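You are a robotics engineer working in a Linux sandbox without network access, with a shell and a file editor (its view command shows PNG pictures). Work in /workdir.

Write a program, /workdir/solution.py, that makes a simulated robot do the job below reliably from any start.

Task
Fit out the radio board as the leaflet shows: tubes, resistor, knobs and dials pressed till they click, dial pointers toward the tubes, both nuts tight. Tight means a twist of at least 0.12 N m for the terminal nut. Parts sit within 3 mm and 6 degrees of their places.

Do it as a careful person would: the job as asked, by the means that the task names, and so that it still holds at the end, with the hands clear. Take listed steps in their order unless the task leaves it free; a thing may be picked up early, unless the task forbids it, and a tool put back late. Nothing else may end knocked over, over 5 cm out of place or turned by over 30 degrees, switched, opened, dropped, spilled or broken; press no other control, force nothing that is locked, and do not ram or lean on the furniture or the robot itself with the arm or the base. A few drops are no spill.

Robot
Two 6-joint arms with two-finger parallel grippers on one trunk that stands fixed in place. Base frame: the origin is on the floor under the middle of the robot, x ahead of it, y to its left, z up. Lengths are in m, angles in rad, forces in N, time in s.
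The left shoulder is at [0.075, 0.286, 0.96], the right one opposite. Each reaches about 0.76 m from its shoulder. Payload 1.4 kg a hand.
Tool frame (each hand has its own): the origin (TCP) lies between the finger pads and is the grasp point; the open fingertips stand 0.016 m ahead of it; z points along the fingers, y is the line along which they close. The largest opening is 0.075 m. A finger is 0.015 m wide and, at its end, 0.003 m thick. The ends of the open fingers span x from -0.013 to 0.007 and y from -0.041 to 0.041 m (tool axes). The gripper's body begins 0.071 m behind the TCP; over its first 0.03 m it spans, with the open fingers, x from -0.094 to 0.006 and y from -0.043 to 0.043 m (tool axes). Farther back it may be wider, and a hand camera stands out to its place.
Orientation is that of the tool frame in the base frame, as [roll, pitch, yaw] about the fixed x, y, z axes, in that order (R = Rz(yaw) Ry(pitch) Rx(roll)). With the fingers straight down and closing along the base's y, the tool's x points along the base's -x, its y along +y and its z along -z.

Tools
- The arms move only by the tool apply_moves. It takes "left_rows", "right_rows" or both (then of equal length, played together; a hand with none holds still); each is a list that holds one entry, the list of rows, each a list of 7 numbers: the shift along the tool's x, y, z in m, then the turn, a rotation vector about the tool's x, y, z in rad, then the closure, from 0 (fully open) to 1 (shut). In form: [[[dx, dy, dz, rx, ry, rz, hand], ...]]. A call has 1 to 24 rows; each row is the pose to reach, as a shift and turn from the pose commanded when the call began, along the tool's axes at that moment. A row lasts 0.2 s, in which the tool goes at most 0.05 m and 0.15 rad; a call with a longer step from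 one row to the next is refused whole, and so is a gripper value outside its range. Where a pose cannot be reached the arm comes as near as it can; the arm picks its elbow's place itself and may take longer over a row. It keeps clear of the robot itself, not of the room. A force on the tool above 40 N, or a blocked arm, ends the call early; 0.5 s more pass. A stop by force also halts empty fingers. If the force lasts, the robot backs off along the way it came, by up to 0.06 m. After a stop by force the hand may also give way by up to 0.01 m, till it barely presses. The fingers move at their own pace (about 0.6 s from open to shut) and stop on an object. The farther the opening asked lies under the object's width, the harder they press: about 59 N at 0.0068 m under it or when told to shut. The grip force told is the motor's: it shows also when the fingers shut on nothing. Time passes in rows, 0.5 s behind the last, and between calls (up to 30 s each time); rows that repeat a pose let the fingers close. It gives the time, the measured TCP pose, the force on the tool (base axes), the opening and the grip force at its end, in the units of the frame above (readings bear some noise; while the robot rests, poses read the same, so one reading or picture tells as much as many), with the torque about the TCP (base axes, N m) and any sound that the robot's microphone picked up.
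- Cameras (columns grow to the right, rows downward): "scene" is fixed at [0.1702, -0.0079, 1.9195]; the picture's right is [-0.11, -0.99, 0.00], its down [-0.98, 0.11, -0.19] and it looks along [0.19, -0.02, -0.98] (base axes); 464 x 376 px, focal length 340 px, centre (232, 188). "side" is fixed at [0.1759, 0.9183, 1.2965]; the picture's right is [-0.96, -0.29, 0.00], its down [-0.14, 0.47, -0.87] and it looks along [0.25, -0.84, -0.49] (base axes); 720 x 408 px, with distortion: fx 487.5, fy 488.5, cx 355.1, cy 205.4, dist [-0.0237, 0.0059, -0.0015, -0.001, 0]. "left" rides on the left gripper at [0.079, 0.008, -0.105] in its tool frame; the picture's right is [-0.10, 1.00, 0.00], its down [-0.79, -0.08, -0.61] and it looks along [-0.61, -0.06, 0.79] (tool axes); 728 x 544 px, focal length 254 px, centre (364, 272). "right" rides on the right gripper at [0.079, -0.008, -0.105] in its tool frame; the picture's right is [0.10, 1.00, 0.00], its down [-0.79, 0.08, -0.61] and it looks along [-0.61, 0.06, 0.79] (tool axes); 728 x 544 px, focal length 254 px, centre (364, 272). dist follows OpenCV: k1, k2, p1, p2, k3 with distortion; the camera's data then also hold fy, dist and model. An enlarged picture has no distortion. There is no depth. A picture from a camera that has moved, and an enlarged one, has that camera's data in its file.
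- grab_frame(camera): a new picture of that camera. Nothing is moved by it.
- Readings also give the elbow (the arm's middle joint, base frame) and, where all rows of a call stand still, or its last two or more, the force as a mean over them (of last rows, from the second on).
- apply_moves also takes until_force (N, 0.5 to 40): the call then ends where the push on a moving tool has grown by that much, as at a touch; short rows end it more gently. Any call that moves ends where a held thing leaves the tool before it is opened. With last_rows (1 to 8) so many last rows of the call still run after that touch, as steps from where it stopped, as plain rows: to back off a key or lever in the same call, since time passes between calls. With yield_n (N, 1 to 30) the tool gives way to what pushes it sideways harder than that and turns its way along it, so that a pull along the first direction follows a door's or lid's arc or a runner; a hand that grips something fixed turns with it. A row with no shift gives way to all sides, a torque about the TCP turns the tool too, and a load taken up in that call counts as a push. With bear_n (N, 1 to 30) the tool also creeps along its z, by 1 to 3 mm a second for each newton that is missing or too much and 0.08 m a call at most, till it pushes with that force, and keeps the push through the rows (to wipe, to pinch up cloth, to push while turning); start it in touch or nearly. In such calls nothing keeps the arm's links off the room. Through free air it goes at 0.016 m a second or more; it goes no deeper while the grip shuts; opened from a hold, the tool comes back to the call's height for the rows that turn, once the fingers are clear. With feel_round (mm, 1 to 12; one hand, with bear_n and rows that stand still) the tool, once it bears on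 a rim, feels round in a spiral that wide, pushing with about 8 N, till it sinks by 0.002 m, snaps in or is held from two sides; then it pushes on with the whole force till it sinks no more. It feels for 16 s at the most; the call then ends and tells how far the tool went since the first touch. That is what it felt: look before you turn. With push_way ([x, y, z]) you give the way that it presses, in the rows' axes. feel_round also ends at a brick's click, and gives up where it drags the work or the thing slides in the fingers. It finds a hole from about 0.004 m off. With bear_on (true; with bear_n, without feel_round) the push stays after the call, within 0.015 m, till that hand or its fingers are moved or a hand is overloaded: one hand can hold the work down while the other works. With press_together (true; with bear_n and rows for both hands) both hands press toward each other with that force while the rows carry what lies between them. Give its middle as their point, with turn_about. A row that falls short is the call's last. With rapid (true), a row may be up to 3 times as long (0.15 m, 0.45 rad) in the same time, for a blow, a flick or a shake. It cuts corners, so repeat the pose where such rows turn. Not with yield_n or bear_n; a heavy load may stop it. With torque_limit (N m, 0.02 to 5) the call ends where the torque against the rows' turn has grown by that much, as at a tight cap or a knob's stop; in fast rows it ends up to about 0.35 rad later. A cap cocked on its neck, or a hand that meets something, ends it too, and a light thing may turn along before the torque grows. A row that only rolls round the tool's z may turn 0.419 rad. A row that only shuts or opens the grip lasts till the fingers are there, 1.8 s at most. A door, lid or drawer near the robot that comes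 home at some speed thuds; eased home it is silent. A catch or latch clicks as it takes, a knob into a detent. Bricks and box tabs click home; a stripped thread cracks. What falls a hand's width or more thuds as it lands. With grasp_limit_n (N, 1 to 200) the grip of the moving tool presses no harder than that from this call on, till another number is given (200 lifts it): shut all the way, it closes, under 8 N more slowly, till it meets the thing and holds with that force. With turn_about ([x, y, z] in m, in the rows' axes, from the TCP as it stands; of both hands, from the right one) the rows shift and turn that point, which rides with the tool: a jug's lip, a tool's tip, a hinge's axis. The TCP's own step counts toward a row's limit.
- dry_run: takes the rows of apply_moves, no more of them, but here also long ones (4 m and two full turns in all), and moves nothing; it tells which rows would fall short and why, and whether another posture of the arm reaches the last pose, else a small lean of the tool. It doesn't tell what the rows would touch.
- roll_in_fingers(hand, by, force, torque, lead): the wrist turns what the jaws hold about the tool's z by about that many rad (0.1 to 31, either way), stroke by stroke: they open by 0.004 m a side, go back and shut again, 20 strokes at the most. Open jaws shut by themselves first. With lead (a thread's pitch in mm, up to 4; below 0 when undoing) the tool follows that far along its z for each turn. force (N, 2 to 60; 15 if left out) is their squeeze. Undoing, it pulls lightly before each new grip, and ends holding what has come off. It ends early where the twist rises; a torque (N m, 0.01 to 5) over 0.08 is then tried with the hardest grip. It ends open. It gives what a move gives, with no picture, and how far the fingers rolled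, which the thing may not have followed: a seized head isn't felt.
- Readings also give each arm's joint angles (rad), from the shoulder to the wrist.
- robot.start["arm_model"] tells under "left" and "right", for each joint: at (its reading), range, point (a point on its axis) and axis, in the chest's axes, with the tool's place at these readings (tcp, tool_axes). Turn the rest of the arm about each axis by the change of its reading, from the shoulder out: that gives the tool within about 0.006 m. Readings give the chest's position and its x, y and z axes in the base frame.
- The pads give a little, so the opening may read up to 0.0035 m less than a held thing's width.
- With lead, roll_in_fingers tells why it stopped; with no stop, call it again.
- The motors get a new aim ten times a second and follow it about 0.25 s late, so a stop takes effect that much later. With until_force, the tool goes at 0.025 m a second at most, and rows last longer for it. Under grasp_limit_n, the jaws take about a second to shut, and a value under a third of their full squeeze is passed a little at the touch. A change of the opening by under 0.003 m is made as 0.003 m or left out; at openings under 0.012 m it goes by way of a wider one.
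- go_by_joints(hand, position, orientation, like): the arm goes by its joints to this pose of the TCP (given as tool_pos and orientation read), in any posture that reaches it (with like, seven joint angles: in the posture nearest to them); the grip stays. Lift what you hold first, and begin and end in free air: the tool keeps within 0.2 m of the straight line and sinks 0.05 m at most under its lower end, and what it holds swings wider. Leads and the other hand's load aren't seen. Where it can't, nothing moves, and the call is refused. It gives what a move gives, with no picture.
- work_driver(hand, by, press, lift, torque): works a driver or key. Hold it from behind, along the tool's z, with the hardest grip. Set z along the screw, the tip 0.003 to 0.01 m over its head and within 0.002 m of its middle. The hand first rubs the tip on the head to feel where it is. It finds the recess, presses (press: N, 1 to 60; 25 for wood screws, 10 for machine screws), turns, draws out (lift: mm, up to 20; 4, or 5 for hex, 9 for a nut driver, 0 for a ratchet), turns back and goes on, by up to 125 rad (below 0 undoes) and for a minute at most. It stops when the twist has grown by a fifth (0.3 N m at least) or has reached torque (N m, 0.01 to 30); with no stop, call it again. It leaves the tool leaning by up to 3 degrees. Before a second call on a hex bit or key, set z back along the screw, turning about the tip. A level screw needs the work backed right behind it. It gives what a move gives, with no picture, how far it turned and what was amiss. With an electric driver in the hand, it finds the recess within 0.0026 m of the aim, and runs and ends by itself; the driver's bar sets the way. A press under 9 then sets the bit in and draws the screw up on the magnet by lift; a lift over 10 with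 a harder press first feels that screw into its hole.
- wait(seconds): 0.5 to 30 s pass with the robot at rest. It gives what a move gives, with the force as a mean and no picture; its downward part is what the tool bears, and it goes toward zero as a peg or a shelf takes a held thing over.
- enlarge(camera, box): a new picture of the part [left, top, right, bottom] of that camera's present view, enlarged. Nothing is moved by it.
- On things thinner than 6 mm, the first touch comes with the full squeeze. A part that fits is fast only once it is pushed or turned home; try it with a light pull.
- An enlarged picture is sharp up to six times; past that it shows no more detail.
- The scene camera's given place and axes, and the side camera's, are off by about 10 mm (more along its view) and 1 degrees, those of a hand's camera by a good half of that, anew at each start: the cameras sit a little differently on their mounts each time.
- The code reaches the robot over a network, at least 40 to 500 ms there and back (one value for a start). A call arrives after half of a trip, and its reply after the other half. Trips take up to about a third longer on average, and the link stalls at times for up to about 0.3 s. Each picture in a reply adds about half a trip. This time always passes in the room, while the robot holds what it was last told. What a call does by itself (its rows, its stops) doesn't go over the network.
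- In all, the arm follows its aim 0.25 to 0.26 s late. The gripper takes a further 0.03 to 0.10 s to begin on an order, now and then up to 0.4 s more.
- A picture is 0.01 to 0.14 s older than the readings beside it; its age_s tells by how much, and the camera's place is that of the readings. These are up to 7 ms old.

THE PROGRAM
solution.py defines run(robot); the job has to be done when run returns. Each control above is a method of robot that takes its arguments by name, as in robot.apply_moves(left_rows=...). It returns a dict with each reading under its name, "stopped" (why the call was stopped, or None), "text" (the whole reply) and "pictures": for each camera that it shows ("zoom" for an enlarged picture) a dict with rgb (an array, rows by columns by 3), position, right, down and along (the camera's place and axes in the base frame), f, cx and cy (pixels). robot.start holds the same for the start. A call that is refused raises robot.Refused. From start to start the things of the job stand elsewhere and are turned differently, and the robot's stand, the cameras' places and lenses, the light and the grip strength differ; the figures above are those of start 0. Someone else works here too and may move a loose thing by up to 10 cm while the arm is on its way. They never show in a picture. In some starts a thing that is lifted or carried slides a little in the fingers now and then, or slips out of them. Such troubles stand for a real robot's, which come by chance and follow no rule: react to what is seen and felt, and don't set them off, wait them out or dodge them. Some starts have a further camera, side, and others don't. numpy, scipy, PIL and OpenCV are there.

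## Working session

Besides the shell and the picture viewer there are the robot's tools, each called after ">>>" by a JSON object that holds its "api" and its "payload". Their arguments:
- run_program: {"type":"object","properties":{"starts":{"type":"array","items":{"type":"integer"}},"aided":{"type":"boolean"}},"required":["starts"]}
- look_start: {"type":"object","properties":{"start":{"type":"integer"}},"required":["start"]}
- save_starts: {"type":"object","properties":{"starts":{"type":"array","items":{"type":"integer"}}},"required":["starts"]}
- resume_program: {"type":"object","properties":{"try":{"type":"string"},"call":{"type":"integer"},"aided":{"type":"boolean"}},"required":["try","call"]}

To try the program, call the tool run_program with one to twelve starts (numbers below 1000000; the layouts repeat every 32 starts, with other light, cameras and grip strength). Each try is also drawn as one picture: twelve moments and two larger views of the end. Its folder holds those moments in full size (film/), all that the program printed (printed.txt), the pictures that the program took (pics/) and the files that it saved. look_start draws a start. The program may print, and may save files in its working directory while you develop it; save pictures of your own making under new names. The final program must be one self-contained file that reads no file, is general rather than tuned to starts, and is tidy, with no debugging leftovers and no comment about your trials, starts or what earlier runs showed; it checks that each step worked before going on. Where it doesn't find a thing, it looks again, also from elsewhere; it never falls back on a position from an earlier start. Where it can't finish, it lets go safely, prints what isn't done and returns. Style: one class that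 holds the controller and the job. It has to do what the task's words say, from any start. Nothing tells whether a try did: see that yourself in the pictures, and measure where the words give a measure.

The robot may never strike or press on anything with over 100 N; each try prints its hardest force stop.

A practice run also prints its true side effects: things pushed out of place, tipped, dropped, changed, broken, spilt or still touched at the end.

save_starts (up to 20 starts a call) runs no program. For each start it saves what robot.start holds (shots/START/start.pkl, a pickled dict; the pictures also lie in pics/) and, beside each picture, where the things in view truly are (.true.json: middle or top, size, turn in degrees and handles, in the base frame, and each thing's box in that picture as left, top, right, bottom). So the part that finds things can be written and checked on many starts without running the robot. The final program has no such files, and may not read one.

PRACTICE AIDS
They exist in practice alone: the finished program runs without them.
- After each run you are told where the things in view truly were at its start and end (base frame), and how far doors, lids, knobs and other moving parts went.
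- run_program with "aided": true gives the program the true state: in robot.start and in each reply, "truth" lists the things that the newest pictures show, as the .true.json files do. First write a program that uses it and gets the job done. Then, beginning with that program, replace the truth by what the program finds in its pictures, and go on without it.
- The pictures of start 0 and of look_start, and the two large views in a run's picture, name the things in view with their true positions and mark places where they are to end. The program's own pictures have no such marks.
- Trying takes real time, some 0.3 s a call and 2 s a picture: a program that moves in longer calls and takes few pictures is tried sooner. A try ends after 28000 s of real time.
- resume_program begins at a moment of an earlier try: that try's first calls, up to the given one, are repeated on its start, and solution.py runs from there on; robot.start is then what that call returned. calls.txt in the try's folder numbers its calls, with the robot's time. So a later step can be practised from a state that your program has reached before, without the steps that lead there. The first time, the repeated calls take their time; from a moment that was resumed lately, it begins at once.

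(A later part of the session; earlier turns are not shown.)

View /workdir/tmp/m.png

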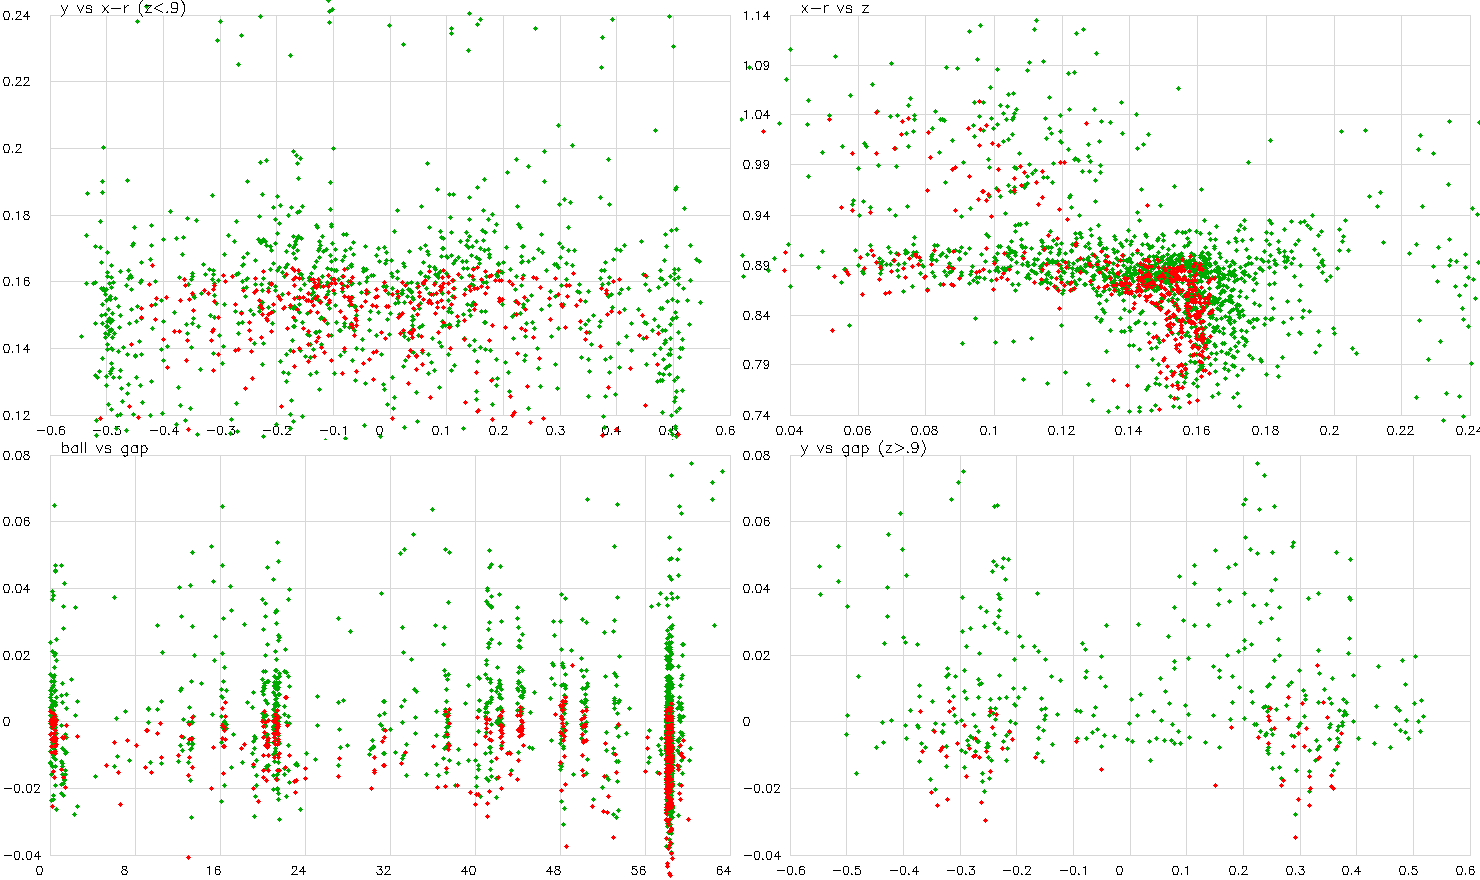

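```bash
cd /workdir && wc src/*.py && cat src/a_head.py src/b_model.py
```

```text
   174    940   6487 src/a_head.py
   567   4285  30966 src/b_model.py
   229   1718  12756 src/b_search.py
   233   1392  12701 src/c_control.py
   250   1899  16332 src/d_plan.py
   285   1957  16851 src/e_find.py
   268   1704  14185 src/f_handle.py
   180    826   8083 src/g_job.py
  2186  14721 118361 total
"""Fit out the breadboard radio in the order of its leaflet.

Both arms calibrate themselves on the board's markings, find the loose parts
with the hand cameras and fit them one by one under visual control.
Poses are 4x4 matrices in the base frame and may come in batches.
"""
from contextlib import suppress
from types import SimpleNamespace

import cv2
import numpy as np
from scipy.optimize import least_squares
from scipy.spatial.transform import Rotation

MM = 1e-3
DEG = np.pi / 180
X, Y, Z = 0, 1, 2


def turn(axis, angle):
    """Pose turned about one coordinate axis."""
    angle = np.asarray(angle, float)
    pose = np.tile(np.eye(4), angle.shape + (1, 1))
    i, j = (axis + 1) % 3, (axis + 2) % 3
    pose[..., i, i] = pose[..., j, j] = np.cos(angle)
    pose[..., j, i] = np.sin(angle)
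    pose[..., i, j] = -np.sin(angle)
    return pose


def shift(x=0.0, y=0.0, z=0.0):
    """Pose moved along the coordinate axes."""
    offset = np.stack(np.broadcast_arrays(x, y, z), -1)
    pose = np.tile(np.eye(4), offset.shape[:-1] + (1, 1))
    pose[..., :3, 3] = offset
    return pose


def invert(pose):
    inverse = np.array(pose)
    inverse[..., :3, :3] = np.swapaxes(pose[..., :3, :3], -1, -2)
    inverse[..., :3, 3:] = -inverse[..., :3, :3] @ pose[..., :3, 3:]
    return inverse


def to_pose(step):
    """Pose from a shift followed by a rotation vector."""
    step = np.asarray(step, float)
    pose = shift(step[..., 0], step[..., 1], step[..., 2])
    pose[..., :3, :3] = Rotation.from_rotvec(step[..., 3:]).as_matrix()
    return pose


def to_step(pose):
    return np.concatenate([pose[..., :3, 3], Rotation.from_matrix(pose[..., :3, :3]).as_rotvec()], -1)


def carry(pose, points):
    """Points of a frame, seen from the frame that the pose is given in."""
    return points @ np.swapaxes(pose[..., :3, :3], -1, -2) + pose[..., None, :3, 3]


def length(vectors):
    return np.linalg.norm(vectors, axis=-1)


def unit(vectors):
    return vectors / (length(vectors)[..., None] + 1e-12)


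def grid(*axes):
    """All combinations of the given values, as one flat array for each axis."""
    return [values.ravel() for values in np.meshgrid(*axes, indexing="ij")]


def wrap(angle, period=2 * np.pi):
    return (angle + period / 2) % period - period / 2


def first_of(entry):
    return entry[0]


def is_upright(pose):
    return pose[2, 2] > 0.7


def heading_of(pose):
    return np.arctan2(pose[1, 0], pose[0, 0])


def pointing(heading, lean, roll=0.0):
    """Tool orientation: fingers down, leaning toward a heading, camera behind them."""
    return turn(Z, heading) @ turn(Y, np.pi - np.asarray(lean)) @ turn(Z, roll)


# The robot. Each joint is given by its axis and its offset from the joint before.
SIDE = {"left": 1, "right": -1}
OTHER = {"left": "right", "right": "left"}
JOINTS = ((Z, shift()), (Y, shift(0.02)), (Y, shift(z=0.264)),
          (Y, shift(-0.06, 0, 0.245)), (X, shift(z=0.074)), (Z, shift()))
FLANGE = shift(0.044, 0, 0.1663)
LOWEST = np.array([-2.5, -1.5, 0.36, -1.51, -1.51, -2.03])
HIGHEST = np.array([2.5, 2.0, 2.95, 1.51, 1.51, 2.03])
STIFFNESS = np.array([80.0, 80.0, 80.0, 10.0, 10.0, 10.0])
FRICTION_LAG = np.array([0.15, 0.4, 0.3, 0.25, 0.2, 0.2]) * DEG
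JOINT_STEP = np.array([0.14, 0.14, 0.16, 0.25, 0.25, 0.3])
RUN_UP = np.array([0.7, 1.2, 1.0, 1.6, 1.6, 1.6]) * DEG
MASSES = ((1, 1.47, (0, 0, 0.132)), (2, 0.98, (-0.03, 0, 0.122)), (3, 0.47, (0, 0, 0.037)),
          (4, 0.4, (0, 0, 0.03)), (5, 0.7, (0.009, 0, 0.086)))
MOUNT = {"left": to_pose([0.0794, 0.0077, -0.1045, -0.4964, -0.5473, 1.6020]),
         "right": to_pose([0.0791, -0.0077, -0.1040, -0.5332, -0.4845, 1.4156])}
OPENING = 0.075
FINGERTIP = (0, 0, 11 * MM)
FREE = (0, 0, 0)
PARKED = np.array([0, -0.29, 2.0, 1.44, 0, 0])
# Spread of an arm's errors: joint offsets, sag, foot pose and camera mount.
ARM_SPREAD = np.r_[0.01, 0.02, 0.02, 0.05, 0.05, 0.05, 1e-6, 0.001, 0.002, 0.006, 0.015, 1e-6,
                   [0.004] * 3, 0.015, 0.02, 0.002, [0.005] * 3, [0.008] * 3]
# Corners (x, z, thickness) of a finger and (x, y, z) of the gripper's body.
FINGER = np.array([(6, 16, 3), (-7, 16, 3), (6, -10, 8), (6, -45, 21), (6, -62, 21),
                   (-67, -36, 12), (-100, -52, 21), (-100, -62, 21)]) * MM
BODY = np.array(grid((-96, 7), (-46, 46), (-60, -90))).T * MM


def outward(hand, x, y):
    """Heading from an arm's foot to a place."""
    return np.arctan2(y - 0.3 * SIDE[hand], x - 0.06)


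def chain(angles):
    """Frames of the six joints and of the tool, seen from the arm's foot."""
    frames = [np.eye(4)]
    for k, (axis, offset) in enumerate(JOINTS):
        frames.append(frames[-1] @ offset @ turn(axis, angles[..., k]))
    return frames[1:] + [frames[-1] @ FLANGE]


def solve_chain(pose):
    """Joint angles, elbow up, for a tool pose seen from the arm's foot; NaN out of reach."""
    wrist = pose @ invert(FLANGE)
    swing = np.arctan2(wrist[..., 1, 3], wrist[..., 0, 3])
    wrist = turn(Z, -swing) @ wrist
    pitch = np.arctan2(wrist[..., 0, 2], wrist[..., 2, 2]) % (2 * np.pi)
    out = wrist[..., 0, 3] - 0.02 - 0.074 * np.sin(pitch)
    up = wrist[..., 2, 3] - 0.074 * np.cos(pitch)
    upper, fore = 0.264, np.hypot(0.06, 0.245)
    cosine = (out ** 2 + up ** 2 - upper ** 2 - fore ** 2) / (2 * upper * fore)
    bend = np.where(abs(cosine) < 1, np.arccos(np.clip(cosine, -1, 1)), np.nan)
    shoulder = np.arctan2(out, up) - np.arctan2(fore * np.sin(bend), upper + fore * cosine)
    elbow = bend + np.arctan2(0.06, 0.245)
    return np.stack([swing, shoulder, elbow, pitch - shoulder - elbow, -np.arcsin(np.clip(wrist[..., 1, 2], -1, 1)),
                     np.arctan2(wrist[..., 1, 0], wrist[..., 1, 1])], -1)


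def joint_torques(frames, point, force, joints=6):
    """Torques that a force at a point puts on the first joints."""
    torques = np.zeros(point.shape[:-1] + (6,))
    for k in range(joints):
        moment = np.cross(point - frames[k][..., :3, 3], force)
        torques[..., k] = (moment * frames[k][..., :3, JOINTS[k][0]]).sum(-1)
    return torques


def weight_torques(angles):
    frames = chain(angles)
    return sum(joint_torques(frames, (frames[k] @ np.r_[centre, 1])[..., :3], (0, 0, -9.81 * mass), k + 1)
               for k, mass, centre in MASSES)


def finger_corners(width):
    """Corners of both fingers in the tool frame."""
    x, z, thickness = np.vstack([FINGER, FINGER * (1, 1, 0)]).T
    return [np.c_[x, side * (width / 2 + thickness), z] for side in (-1, 1)]


# Colours are square roots of RGB. Shiny surfaces take any colour, so they have none.
BLACK, WHITE, CREAM = (0.25, 0.25, 0.25), (0.95, 0.92, 0.88), (0.9, 0.85, 0.72)
MAHOGANY = (0.55, 0.42, 0.38)
BRASS, AMBER, COPPER, YELLOW = (0.72, 0.58, 0.3), (0.82, 0.56, 0.25), (0.75, 0.45, 0.28), (0.95, 0.8, 0.3)
GREEN, RED, BLUE = (0.42, 0.65, 0.42), (0.8, 0.38, 0.36), (0.42, 0.52, 0.78)
SHINY = (np.nan,) * 3


def turned(*outline):
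    """Solid of revolution from nodes (radius mm, height mm, colour up to the next node)."""
    outline = outline if outline[0][1] == outline[1][1] else ((0, *outline[0][1:]), *outline)
    nodes = np.array([node[:2] for node in outline]) * MM
    return SimpleNamespace(nodes=nodes, colours=np.array([node[2] for node in outline[:-1]]),
                           radius=nodes[:, 0].max(), height=nodes[:, 1].max())


def outer_radius(solid, heights):
    rising = solid.nodes[:solid.nodes[:, 1].argmax() + 1]
    return np.interp(heights, rising[:, 1], rising[:, 0], left=0, right=0)


def is_hidden(solid, points, eye):
    sight = points[:, None] + unit(eye - points)[:, None] * np.geomspace(0.002, 0.08, 14)[:, None]
    return (length(sight[..., :2]) < outer_radius(solid, sight[..., 2]) - 0.3 * MM).any(1)


def solid_edges(solid, eye, backdrop, spacing=2 * MM):
    """Visible edges of a turned solid as rows of point, tangent and contrast (right minus left)."""
    nodes, colours = solid.nodes, solid.colours
    slopes = np.diff(nodes, axis=0)
    normals = unit(slopes[:, ::-1] * (1, -1))
    distance, bearing = np.hypot(eye[0], eye[1]), np.arctan2(eye[1], eye[0])
    rows = [np.zeros((0, 9))]
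    for k in range(1, len(slopes)):
        radius, height = nodes[k]
        angle = np.linspace(0, 2 * np.pi, max(8, int(2 * np.pi * radius / spacing)), endpoint=False)
        below, above = normals[k - 1:k + 1] @ [distance * np.cos(angle - bearing) - radius,
                                               np.full_like(angle, eye[2] - height)] > 0
        convex = slopes[k - 1, 0] * slopes[k, 1] > slopes[k - 1, 1] * slopes[k, 0]
        painted = not np.array_equal(colours[k - 1], colours[k], equal_nan=True)
        contrast = np.where(below[:, None], colours[k - 1], backdrop) - np.where(above[:, None], colours[k], backdrop)
        tangent = np.c_[-np.sin(angle), np.cos(angle), 0 * angle]
        ring = np.c_[radius * np.cos(angle), radius * np.sin(angle), height + 0 * angle, tangent, contrast]
        rows.append(ring[(below & above & painted) | ((below != above) & convex)])
    for k in np.flatnonzero(normals[:, 0] > 0.1):
        cosine = normals[k] @ (nodes[k] - (0, eye[2])) / (normals[k, 0] * distance + 1e-12)
        count = round(length(slopes[k]) / spacing)
        if abs(cosine) < 1 and count:
            radius, height = (nodes[k] + (np.arange(count)[:, None] + 0.5) / count * slopes[k]).T
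            for side in (-1, 1):
                angle = bearing + side * np.arccos(cosine)
                out = np.array([np.cos(angle), np.sin(angle)])
                shared = np.r_[side * unit(np.r_[slopes[k, 0] * out, slopes[k, 1]]), backdrop - colours[k]]
                rows.append(np.c_[radius[:, None] * out, height, np.tile(shared, (count, 1))])
    edges = np.vstack(rows)
    return edges[~is_hidden(solid, edges[:, :3], eye)]


def outline_edges(corners, contrast, count=3):
    """Edges of a flat mark whose corners (mm) run counter-clockwise; contrast is outside minus inside."""
    corners = np.array(corners, float) * MM
    sides = np.roll(corners, -1, 0) - corners
    return np.array([np.r_[corner + side * share, unit(side), contrast] for corner, side in zip(corners, sides)
                     for share in np.linspace(0, 1, count + 2)[1:-1] if length(side) > 2 * MM])


def carry_edges(pose, edges):
    return np.c_[carry(pose, edges[:, :3]), edges[:, 3:6] @ pose[:3, :3].T, edges[:, 6:]]


# The board. Its frame lies in the middle of its top, x along it, y toward the tubes.
TABLE = 0.74
BOARD_TOP = 0.0243
SOCKETS = [(x, 64) for x in (-140, -70, 0, 70, 140)]
COIL_PLACES = [(-105, 0), (0, 0), (105, 0)]
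SHAFTS = [(-113, -70), (113, -70), (-50, -62), (50, -62)]
POSTS = [(-168, -4), (-168, -66)]
CLIPS = (159.7, -35.8)
SOCKET = turned((22.8, 0, BLACK), (22.8, 3.3, BLACK), (21.6, 4.5, BLACK), (18.7, 4.5, SHINY), (18.7, 19.7, CREAM),
                (15.3, 19.7, BLACK), (15.3, 4, BLACK))
SHAFT = turned((8.3, 0, SHINY), (8.3, 2.6, WHITE), (7.8, 3.3, WHITE), (3, 3.3, BRASS), (3, 12.9, BRASS), (1.7, 14.4, BRASS),
               (0, 14.4, BRASS))
POST = turned((8.9, 0, BLACK), (8.9, 6.5, BLACK), (8, 7.5, BLACK), (2.8, 7.5, BRASS), (2.8, 17, BRASS), (1.9, 18.6, BRASS),
              (0, 18.6, BRASS))
COIL_BASE = {colour: turned((20.7, 0, CREAM), (20.8, 7.5, CREAM), (19.2, 9.7, CREAM), (18.2, 9.7, colour),
                            (13.5, 9.7, CREAM), (0, 9.7, CREAM)) for colour in (GREEN, RED, BLUE)}
PIN_HOLE = turned((4, 9.7, CREAM), (2.5, 9.7, BLACK), (0, 9.7, BLACK))
FIXTURES = ([(SOCKET, x, y) for x, y in SOCKETS] + [(SHAFT, x, y) for x, y in SHAFTS] + [(POST, x, y) for x, y in POSTS]
            + [(COIL_BASE[colour], x, y) for colour, (x, y) in zip((GREEN, RED, BLUE), COIL_PLACES)]
            + [(PIN_HOLE, x + pin, y) for x, y in COIL_PLACES for pin in (-8, 8)])
PRINT = np.subtract(MAHOGANY, WHITE)
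POINTER_MARK = outline_edges([(0, 24.2, 0), (4, 32.8, 0), (-4, 32.8, 0)], PRINT)
TICK_MARK = outline_edges([(0.4, 26.5, 0), (0.4, 30, 0), (-0.4, 30, 0), (-0.4, 26.5, 0)], PRINT, 1)
MARKS = np.vstack([carry_edges(shift(x * MM, -62 * MM) @ turn(Z, 15 * DEG * k), TICK_MARK if k else POINTER_MARK)
                   for x in (-50, 50) for k in range(-5, 6)])


def board_edges(eye):
    return np.vstack([MARKS] + [carry_edges(shift(x * MM, y * MM), solid_edges(
        solid, eye - (x * MM, y * MM, 0), MAHOGANY, 4 * MM)) for solid, x, y in FIXTURES])


def to_view(picture):
    """A picture's colours, its camera as told and a mask of the pixels that may be used."""
    pose = shift(*picture["position"])
    pose[:3, :3] = Rotation.from_matrix(np.array([picture[key] for key in ("right", "down", "along")]).T).as_matrix()
    clear = np.zeros(picture["rgb"].shape[:2], np.uint8)
    clear[3:-3, 3:-3] = 255
    return SimpleNamespace(pose=pose, focal=picture["f"], centre=np.array([picture["cx"], picture["cy"]]), clear=clear,
                           image=np.sqrt(picture["rgb"].astype(np.float32) / 255 + 0.01), smoothed={})


def project(view, points):
    """Picture coordinates of points; those behind the camera land far outside."""
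    local = (points - view.pose[:3, 3]) @ view.pose[:3, :3]
    return local[..., :2] / np.maximum(local[..., 2:], 1e-4) * view.focal + view.centre - 0.5


def eye_in(view, pose):
    return (invert(pose) @ view.pose[:, 3])[:3]


def sample(image, pixels):
    pixels = np.clip(pixels, -9, 9999).astype(np.float32)
    return cv2.remap(image, pixels[..., 0], pixels[..., 1], cv2.INTER_LINEAR)


def blur(image, sigma):
    return cv2.GaussianBlur(image, (0, 0), sigma)


def blurred(view, sigma):
    """The view's image, smoothed by about so many pixels."""
    level = round(2 * np.log2(max(sigma, 0.7)))
    if level not in view.smoothed:
        view.smoothed[level] = blur(view.image, 2 ** (level / 2))
    return view.smoothed[level]


def hide(view, points):
    """Mark what the hull of these points covers in the view as not to be used."""
    if ((points - view.pose[:3, 3]) @ view.pose[:3, 2]).min() > 0.005:
        hull = cv2.convexHull(np.clip(project(view, points), -2e4, 2e4).astype(np.int32))
        cv2.fillConvexPoly(view.clear, hull, 0)
        cv2.polylines(view.clear, [hull], True, 0, int(view.focal / 40))


def find_edges(view, edges, pose, reach):
    """Look across each edge for steps in colour; rows of gradient, noise, three offsets and their strengths."""
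    rays = edges[:, :3] - eye_in(view, pose)
    across = unit(np.cross(rays, edges[:, 3:6]))
    middle = project(view, carry(pose, edges[:, :3]))
    stride = (project(view, carry(pose, edges[:, :3] + across * 1e-4)) - middle) * 1e4
    usable = sample(view.clear, middle[None])[0] == 255 if len(edges) else np.zeros(0, bool)
< truncated lines 341-490 >
...     near = np.flatnonzero(columns[2] < np.float32(centre[2] + reach[2]))
        for axis in (Y, X):
            near = near[abs(columns[axis, near] - centre[axis]) < reach[axis]]
        if len(near):
            x, y, z = abs(inverse[:3, :3] @ columns[:, near] + inverse[:3, 3:]) - half[:, None]
            side = np.hypot(np.maximum(x, 0), np.maximum(y, 0)) + np.minimum(np.maximum(x, y), 0) - radius
            outside = np.hypot(np.maximum(side, 0), np.maximum(z, 0))
            nearest[near] = np.minimum(nearest[near], outside + np.minimum(np.maximum(side, z), 0))
    return nearest.reshape(points.shape[:-1])


# Balls that cover a finger (x, z, radius) and the rest of the hand (x, y, z, radius).
FINGER_BALLS = np.array([
    (4.5, 14.5, 1.6), (-5.5, 14.5, 1.6), (4, 8, 2.2), (-12, 7, 2.2), (3, 0, 3), (-7, 0, 3), (-19, 0, 3), (2, -9, 4),
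    (-12, -11, 4), (-28, -9, 4), (1, -20, 5.5), (-19, -23, 6), (-38, -19, 5), (-1, -33, 8), (-30, -36, 8),
    (-52, -31, 6), (-4, -51, 11), (-25, -52, 11), (-48, -50, 11), (-70, -48, 10), (-91, -55, 10)]) * MM
HAND_BALLS = np.array(
    [(x, y, -75, 18) for x in (-80, -44, -8) for y in (-32, 0, 32)] + [(-44, 0, z, 34) for z in (-105, -135, -166)]
    + [(-84, 0, -100, 18), (0, 0, -113, 12), (28, 0, -114, 12), (56, 0, -115, 14), (88, 0, -117, 23)]) * MM
LINK_BALLS = {3: np.array([(0, 0, 0, 42), (-55, 0, 74, 38), (-55, 0, 35, 32)]) * MM,
              2: np.array([(-60, 0, 185, 34), (-60, 0, 125, 34)]) * MM}


def hand_balls(width):
    x, z, radius = FINGER_BALLS.T
    return np.vstack([np.c_[x, side * (width / 2 + radius), z, radius] for side in (-1, 1)] + [HAND_BALLS])


def place_block(pose, item):
    return item[0] @ invert(pose), item[1], item[2]


def peg(x, y, radius, top, bottom=0):
    return block(shift(x * MM, y * MM), 0, 0, bottom * MM, top * MM, radius * MM)


CLIP_BLOCKS = [block(shift((CLIPS[0] + x) * MM, (CLIPS[1] + y) * MM), 2.9 * MM, half * MM, 0, top * MM)
               for x in (-17, 17) for y, half, top in ((-6.8, 1.4, 13.2), (6.8, 1.4, 13.2), (0, 8, 7.5))]
BOARD_BLOCKS = ([block(shift(), 0.19, 0.1, -BOARD_TOP, 0)] + CLIP_BLOCKS
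                + [peg(x, y, 20, 20) for x, y in SOCKETS] + [peg(x, y, 21.5, 10) for x, y in COIL_PLACES]
                + [peg(x, y, 3, 14.5) for x, y in SHAFTS] + [peg(x, y, 3, 18.6) for x, y in POSTS]
                + [peg(x, y, 9, 7.5) for x, y in POSTS])


# The parts. Their frames lie in the middle of their feet, z along their axes.
def kind(name, solid, bands, grip, looks, rests, tilts, extras=(), marks=np.zeros((0, 9)), period=0.0):
    """A kind of part, covered by bands and held by its grip band; each is radius, bottom and top in mm.

    Rests are the poses in which it is laid out. Tilts (degrees) are all at which it stays on a level top,
    each with how far off it may be let go. Extras are further solids with their x in mm.
    The period is the turn after which it looks the same.
    """
    balls = [(0, 0, height, radius) for radius, bottom, top in bands for height in
             np.linspace(bottom + min(radius, top - bottom) / 2, top - min(radius, top - bottom) / 2, 3)]
    return SimpleNamespace(name=name, solid=solid, extras=extras, marks=marks, period=period, grip=np.array(grip) * MM,
                           looks=looks, rests=rests, tilts=np.array(list(tilts.items())) * DEG,
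                           blocks=[peg(0, 0, radius, top, bottom) for radius, bottom, top in bands],
                           balls=np.array(balls) * MM, height=bands[-1][2] * MM, radius=max(bands)[0] * MM)


def lying(middle, radius, tilt=90):
    """Rest pose of a part on its side, this far along its axis over the origin."""
    return shift(z=radius * MM) @ turn(Y, tilt * DEG) @ shift(z=-middle * MM)


def laid(kind_of_part, tilt):
    """Pose of a part that touches a level top at this tilt, with its middle over the origin."""
    tilt = np.asarray(tilt, float)
    radius, height = np.vstack([kind_of_part.solid.nodes] + [solid.nodes + (abs(x) * MM, 0)
                                                             for solid, x in kind_of_part.extras]).T
    lowest = (height * np.cos(tilt)[..., None] - radius * abs(np.sin(tilt))[..., None]).min(-1)
    return shift(-kind_of_part.height / 2 * np.sin(tilt), 0, -lowest) @ turn(Y, tilt)


UPRIGHT, IN_RACK, ANY_GREY = shift(), shift(z=5 * MM), "dark grey pale"


def tube(name, colour, tints):
    return kind(name, turned((14.3, 0, BLACK), (15, 0.8, BLACK), (15, 25, BLACK), (14.2, 25, colour), (19.1, 55, colour),
                             (19.1, 71, colour), (12.5, 84.5, colour), (6, 88.7, colour), (0, 90, colour)),
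                [(15, 0, 30), (19.2, 30, 90)], (19.1, 55, 71),
                [(8, "dark grey"), (18, "dark grey"), (40, tints), (58, tints), (76, tints)],
                [lying(45, 18.2, 86), UPRIGHT, IN_RACK], {86: 0, 0: 0})


def coil(name, colour):
    return kind(name, turned((14.6, 9, BLACK), (14.6, 15.2, colour), (15, 15.8, colour), (15, 48.4, colour),
                             (14.6, 48.9, BLACK), (14.6, 54.6, BLACK), (13.2, 56, BLACK), (11.6, 56, colour), (0, 56, colour)),
                [(10, 0, 9), (15, 9, 56)], (15, 20, 54), [(along, name.split()[0]) for along in (23, 32, 41)],
                [UPRIGHT, lying(32, 15)], {90: 0, 0: 0, 180: 0}, [(PIN, -8), (PIN, 8)], period=np.pi)


PIN = turned((1, 0, SHINY), (2, 1.8, SHINY), (2, 9, SHINY))
DIAL_MARKS = np.vstack([
    outline_edges([(0, 13, 24.3), (-4.7, -7.2, 24.3), (4.7, -7.2, 24.3)], np.subtract(BLACK, WHITE), 10),
    outline_edges([(0.6, 16, 6.8), (0.6, 23, 3.4), (-0.6, 23, 3.4), (-0.6, 16, 6.8)], np.subtract(BLACK, WHITE))])
# The kinds that are easiest to tell come first.
KINDS = {k.name: k for k in (
    coil("green coil", GREEN), coil("red coil", RED), coil("blue coil", BLUE), tube("amber tube", AMBER, "amber"),
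    kind("can", turned((0, 0, BLACK), (22.5, 0, COPPER), (24.5, 0, COPPER), (24.3, 63.5, COPPER), (23.7, 65.3, COPPER),
                       (22, 66, COPPER), (0, 66, COPPER)), [(24.5, 0, 66)], (24.5, 15, 63),
         [(8, "copper"), (30, "copper amber"), (60, "copper amber pale grey")], [UPRIGHT], {0: 15, 90: 15, 180: 0}),
    kind("dial", turned((24, 0, BLACK), (24, 2.5, BLACK), (14.7, 7, BLACK), (14.7, 21.5, BLACK), (14, 23.3, BLACK),
                        (12.2, 24, BLACK), (0, 24, BLACK)), [(24, 0, 4), (19, 0, 6), (14.7, 6, 24)], (15, 8, 22),
         [(9, "dark grey")], [UPRIGHT], {0: 48, 116: 12, 180: 0}, marks=DIAL_MARKS, period=2 * np.pi),
    tube("silvered tube", SHINY, ANY_GREY),
    kind("knob", turned((0, 0, BLACK), (3.2, 0, CREAM), (12.45, 0, CREAM), (12.4, 17, CREAM), (11.4, 18.8, CREAM),
                        (9.7, 19.5, CREAM), (0, 19.5, CREAM)), [(12.5, 0, 19.5)], (12.5, 2, 17.5),
         [(9, "pale grey"), (17, "pale grey")], [UPRIGHT], {0: 32, 90: 22, 180: 0}),
    kind("nut", turned((0, 0, BLACK), (3.3, 0, BRASS), (7.8, 0, BRASS), (7.8, 4.5, BRASS), (11.3, 4.5, BRASS),
                       (11.3, 12, BRASS), (10.6, 13, BRASS), (3.3, 13, BLACK), (0, 13, BLACK)), [(11.5, 0, 13)],
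         (11.4, 4.5, 13), [(9, "yellow amber pale grey")], [UPRIGHT], {0: 25, 90: 20, 180: 0}),
    kind("resistor", turned((5, 0, SHINY), (5, 7.2, YELLOW), (5, 36.8, SHINY), (5, 44, SHINY), (0, 44, SHINY)),
         [(5, 0, 44)], (5, 10, 34), [(3, ANY_GREY), (12, "yellow"), (22, "yellow"), (32, "yellow"), (41, ANY_GREY)],
         [lying(22, 5)], {90: 0}))}


def telling_edges(kind_of_part, eye):
    """Visible edges that tell how a part is spun about its axis."""
    edges = np.vstack([kind_of_part.marks] + [carry_edges(shift(x * MM), solid_edges(
        solid, eye - (x * MM, 0, 0), np.array(SHINY), 0.75 * MM)) for solid, x in kind_of_part.extras])
    return edges[~is_hidden(kind_of_part.solid, edges[:, :3], eye)]


def part_edges(kind_of_part, eye):
    return np.vstack([solid_edges(kind_of_part.solid, eye, np.array(SHINY), 1.5 * MM), telling_edges(kind_of_part, eye)])


def find_spin(view, kind_of_part, pose):
    """By how much the spin at which a part's pins or marks show best beats any other, and the pose so spun."""
    spins = np.arange(-kind_of_part.period / 2, kind_of_part.period / 2, 3 * DEG)
    scores = np.zeros(len(spins))
    for k, spun in enumerate(pose @ turn(Z, spins)):
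        found = find_edges(view, telling_edges(kind_of_part, eye_in(view, spun)), spun, 0.6 * MM)
        near = np.exp(-0.5 * (found[:, 7:10] / (2 * found[:, 6:7])) ** 2)
        scores[k] = ((found[:, 10:] * near).max(1) - 0.2).sum()
    best = scores.argmax()
    apart = abs(wrap(spins - spins[best], kind_of_part.period)) > 25 * DEG
    return scores[best] - max(scores[apart].max(), 0), pose @ turn(Z, spins[best])


# The flat face of a finger: rows (a, b, c) of a x + b z < c.
PAD = np.array([(1, 0, 5 * MM), (0, 1, 15 * MM), (0, -1, 8 * MM), (-1, 0, 12 * MM), (-0.65, 0.76, 15.5 * MM)])


def to_grasps(kind_of_part, values):
    """Tool poses in a part's frame that close across its axis, and how much of its grip band lies on the pads.

    Values run from 0 to 1: the height in the band, the heading, the lean and the place on the pad.
    """
    _, bottom, top = kind_of_part.grip
    height, heading, lean, x, z = np.moveaxis(values, -1, 0)
    grasps = (shift(z=bottom + height * (top - bottom)) @ pointing(2 * np.pi * heading, 5.4 * lean - 2.7)
              @ shift((6 - 10 * x) * MM, 0, (4 - 18 * z) * MM))
    band = carry(invert(grasps), np.linspace((0, 0, bottom), (0, 0, top), 24))
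    return grasps, (band[..., ::2] @ PAD[:, :2].T < PAD[:, 2]).all(-1).mean(-1) * (top - bottom)


def to_touches(kind_of_part, pose, headings, leans, rolls):
    """Tool poses that lay a flat side of the shut fingertips on a part's far edge, and the way that side faces."""
    tools = pointing(headings, leans, rolls)
    across = np.c_[np.cos(rolls), -np.sin(rolls), 0 * rolls]
    facing = (tools[:, :3, :3] @ unit(across + abs(across[:, 1:2]) * (0, 0, 0.19))[..., None])[..., 0]
    radius, height = np.repeat(kind_of_part.solid.nodes, 36, 0).T
    angle = np.arange(len(radius)) * 10 * DEG
    surface = carry(pose, np.c_[radius * np.cos(angle), radius * np.sin(angle), height])
    depth = facing @ surface.T
    weights = np.exp((depth.min(1, keepdims=True) - depth) / (0.2 * MM))
    spots = (tools[:, :3, :3] @ (across * (6 * MM, 4 * MM, 0) + FINGERTIP)[..., None])[..., 0]
    tools[:, :3, 3] = weights @ surface / weights.sum(1, keepdims=True) - spots
    return tools, facing


def jaws(kind_of_part, gap):
    """Opening that leaves this gap on each side of a part."""
    return min(2 * (kind_of_part.grip[0] + gap), OPENING)


def corners_of(kind_of_part, pose, margin=0.0):
    reach = kind_of_part.radius + margin
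    return carry(pose, np.array(grid((-reach, reach), (-reach, reach), (-margin, kind_of_part.height + margin))).T)


def middle_of(kind_of_part, pose):
    return (pose @ (0, 0, kind_of_part.height / 2, 1))[..., :3]


def blocks_of(kind_of_part, pose):
    return [place_block(pose, item) for item in kind_of_part.blocks]


def square_round(point, half):
    return point + np.array(grid((-half, half), (-half, half), (0,))).T


def fit_part(view, kind_of_part, pose, information, reaches, slack=0.0):
    fit = fit_edges([view], lambda eye: part_edges(kind_of_part, eye), pose, information, reaches, slack)
    fit.pose = settle_spin(kind_of_part, fit.pose, pose)
    return fit


def reframe(information, pose):
    """Information about moves in an outer frame, restated for moves of a frame at this pose in it."""
    rotation = pose[:3, :3]
    change = np.block([[rotation, np.cross(pose[:3, 3], rotation.T).T], [np.zeros((3, 3)), rotation]])
    return change.T @ information @ change


def resting(kind_of_part, pose, across, up, tilt, yaw):
    """Prior for a part on a level top, from spreads (mm, degrees) about its middle in the room's axes."""
    return reframe(certainty(across, across, up, tilt, tilt, yaw), shift(*-middle_of(kind_of_part, pose)) @ pose)


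def block_points(item):
    """Points whose hull is a round obstacle."""
    inverse, half, radius = item
    angle, z = grid(np.arange(12) * np.pi / 6, (-half[2], half[2]))
    return carry(invert(inverse), np.c_[radius * np.cos(angle), radius * np.sin(angle), z])


def settle_spin(kind_of_part, pose, like):
    """The same pose, with a round part spun about its axis to be most like another."""
    return pose if kind_of_part.period else pose @ turn(Z, -heading_of(invert(like) @ pose))


def place(name, x, y, z, entry, snaps=False, unguided=None, above=0, pose=shift()):
    """Where a part belongs (mm); it meets its mount so much higher, and may have to start from farther above.

    Most mounts guide their part once it has entered. An unguided part is lowered by sight to the given height.
    """
    return SimpleNamespace(kind=KINDS[name], seat=shift(x * MM, y * MM, z * MM) @ pose, entry=entry * MM, snaps=snaps,
                           guided=unguided is None, lowered=(entry - 2 if unguided is None else unguided) * MM,
                           headroom=(max(entry, above) + 12) * MM)


ON_ITS_SIDE = turn(Y, np.pi / 2) @ shift(z=-KINDS["resistor"].height / 2)
PLACES = ([place("silvered tube", *SOCKETS[k], 5.7, 14, snaps=True) for k in (0, 1, 2, 4)]
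          + [place("amber tube", *SOCKETS[3], 5.7, 14, snaps=True)]
          + [place(colour + " coil", *spot, 1.2, 8.7) for colour, spot in zip(("green", "red", "blue"), COIL_PLACES)]
          + [place("can", *COIL_PLACES[k], 0, 9.7, unguided=-1, above=57) for k in (0, 2)]
          + [place("resistor", *CLIPS, 12.5, 5, snaps=True, unguided=3, pose=ON_ITS_SIDE)]
          + [place("nut", *spot, 13.2, 5.4) for spot in POSTS]
          + [place(name, *spot, 3.8, 10.6, snaps=True) for name, spot in zip(("knob", "knob", "dial", "dial"), SHAFTS)])
THREAD, PITCH, NOTCHES = 6 * MM, 1 * MM, 48
TWIST, AMPLE_TWIST = 0.12, 0.2
GAP, BACK_OFF, HOVER, LIFT = 6 * MM, 45 * MM, 6 * MM, 30 * MM
# Pushes that follow each other until a part clicks; those from the sides free one that jams.
PUSHES = ((0, 0, -13), (0, 0, -19), (0, 0, -25), (4, 0, -25), (0, 4, -25), (-4, 0, -25), (0, -4, -25), (0, 0, -31))
TRUNK = [block(shift(-0.1, 0), 0.26, 0.5, 0, 0.885)] + [block(shift(0.06, y), 0, 0, 0, 1.03, 0.056) for y in (-0.3, 0.3)]
# Tool places (x, y to the arm's side, heading, lean) that overlook the table, and the part of the picture to take.
OUTLOOKS = ((0.28, 0.14, -0.3, 0), (0.45, 0.06, -0.45, 0.4), (0.53, 0.26, -0.1, 0.42), (0.48, 0.32, 0.7, 0.3),
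            (0.45, 0.3, 0, 0.15), (0.33, 0.33, 0.9, 0.05), (0.3, 0.3, 0.1, -0.1))
WIDE = (110, 0, 618, 380)


def centred(grasp):
    """The grasp once the fingers have drawn the part's axis into the plane between them."""
    held = invert(grasp)
    axis, foot = held[:3, 2], held[:3, 3]
    level = unit(axis * (1, 0, 1))
    middle = foot - axis * (foot @ axis)
    return invert(shift(*middle * (1, 0, 1)) @ to_pose(np.r_[0, 0, 0, np.cross(axis, level)]) @ shift(*-middle) @ held)
```

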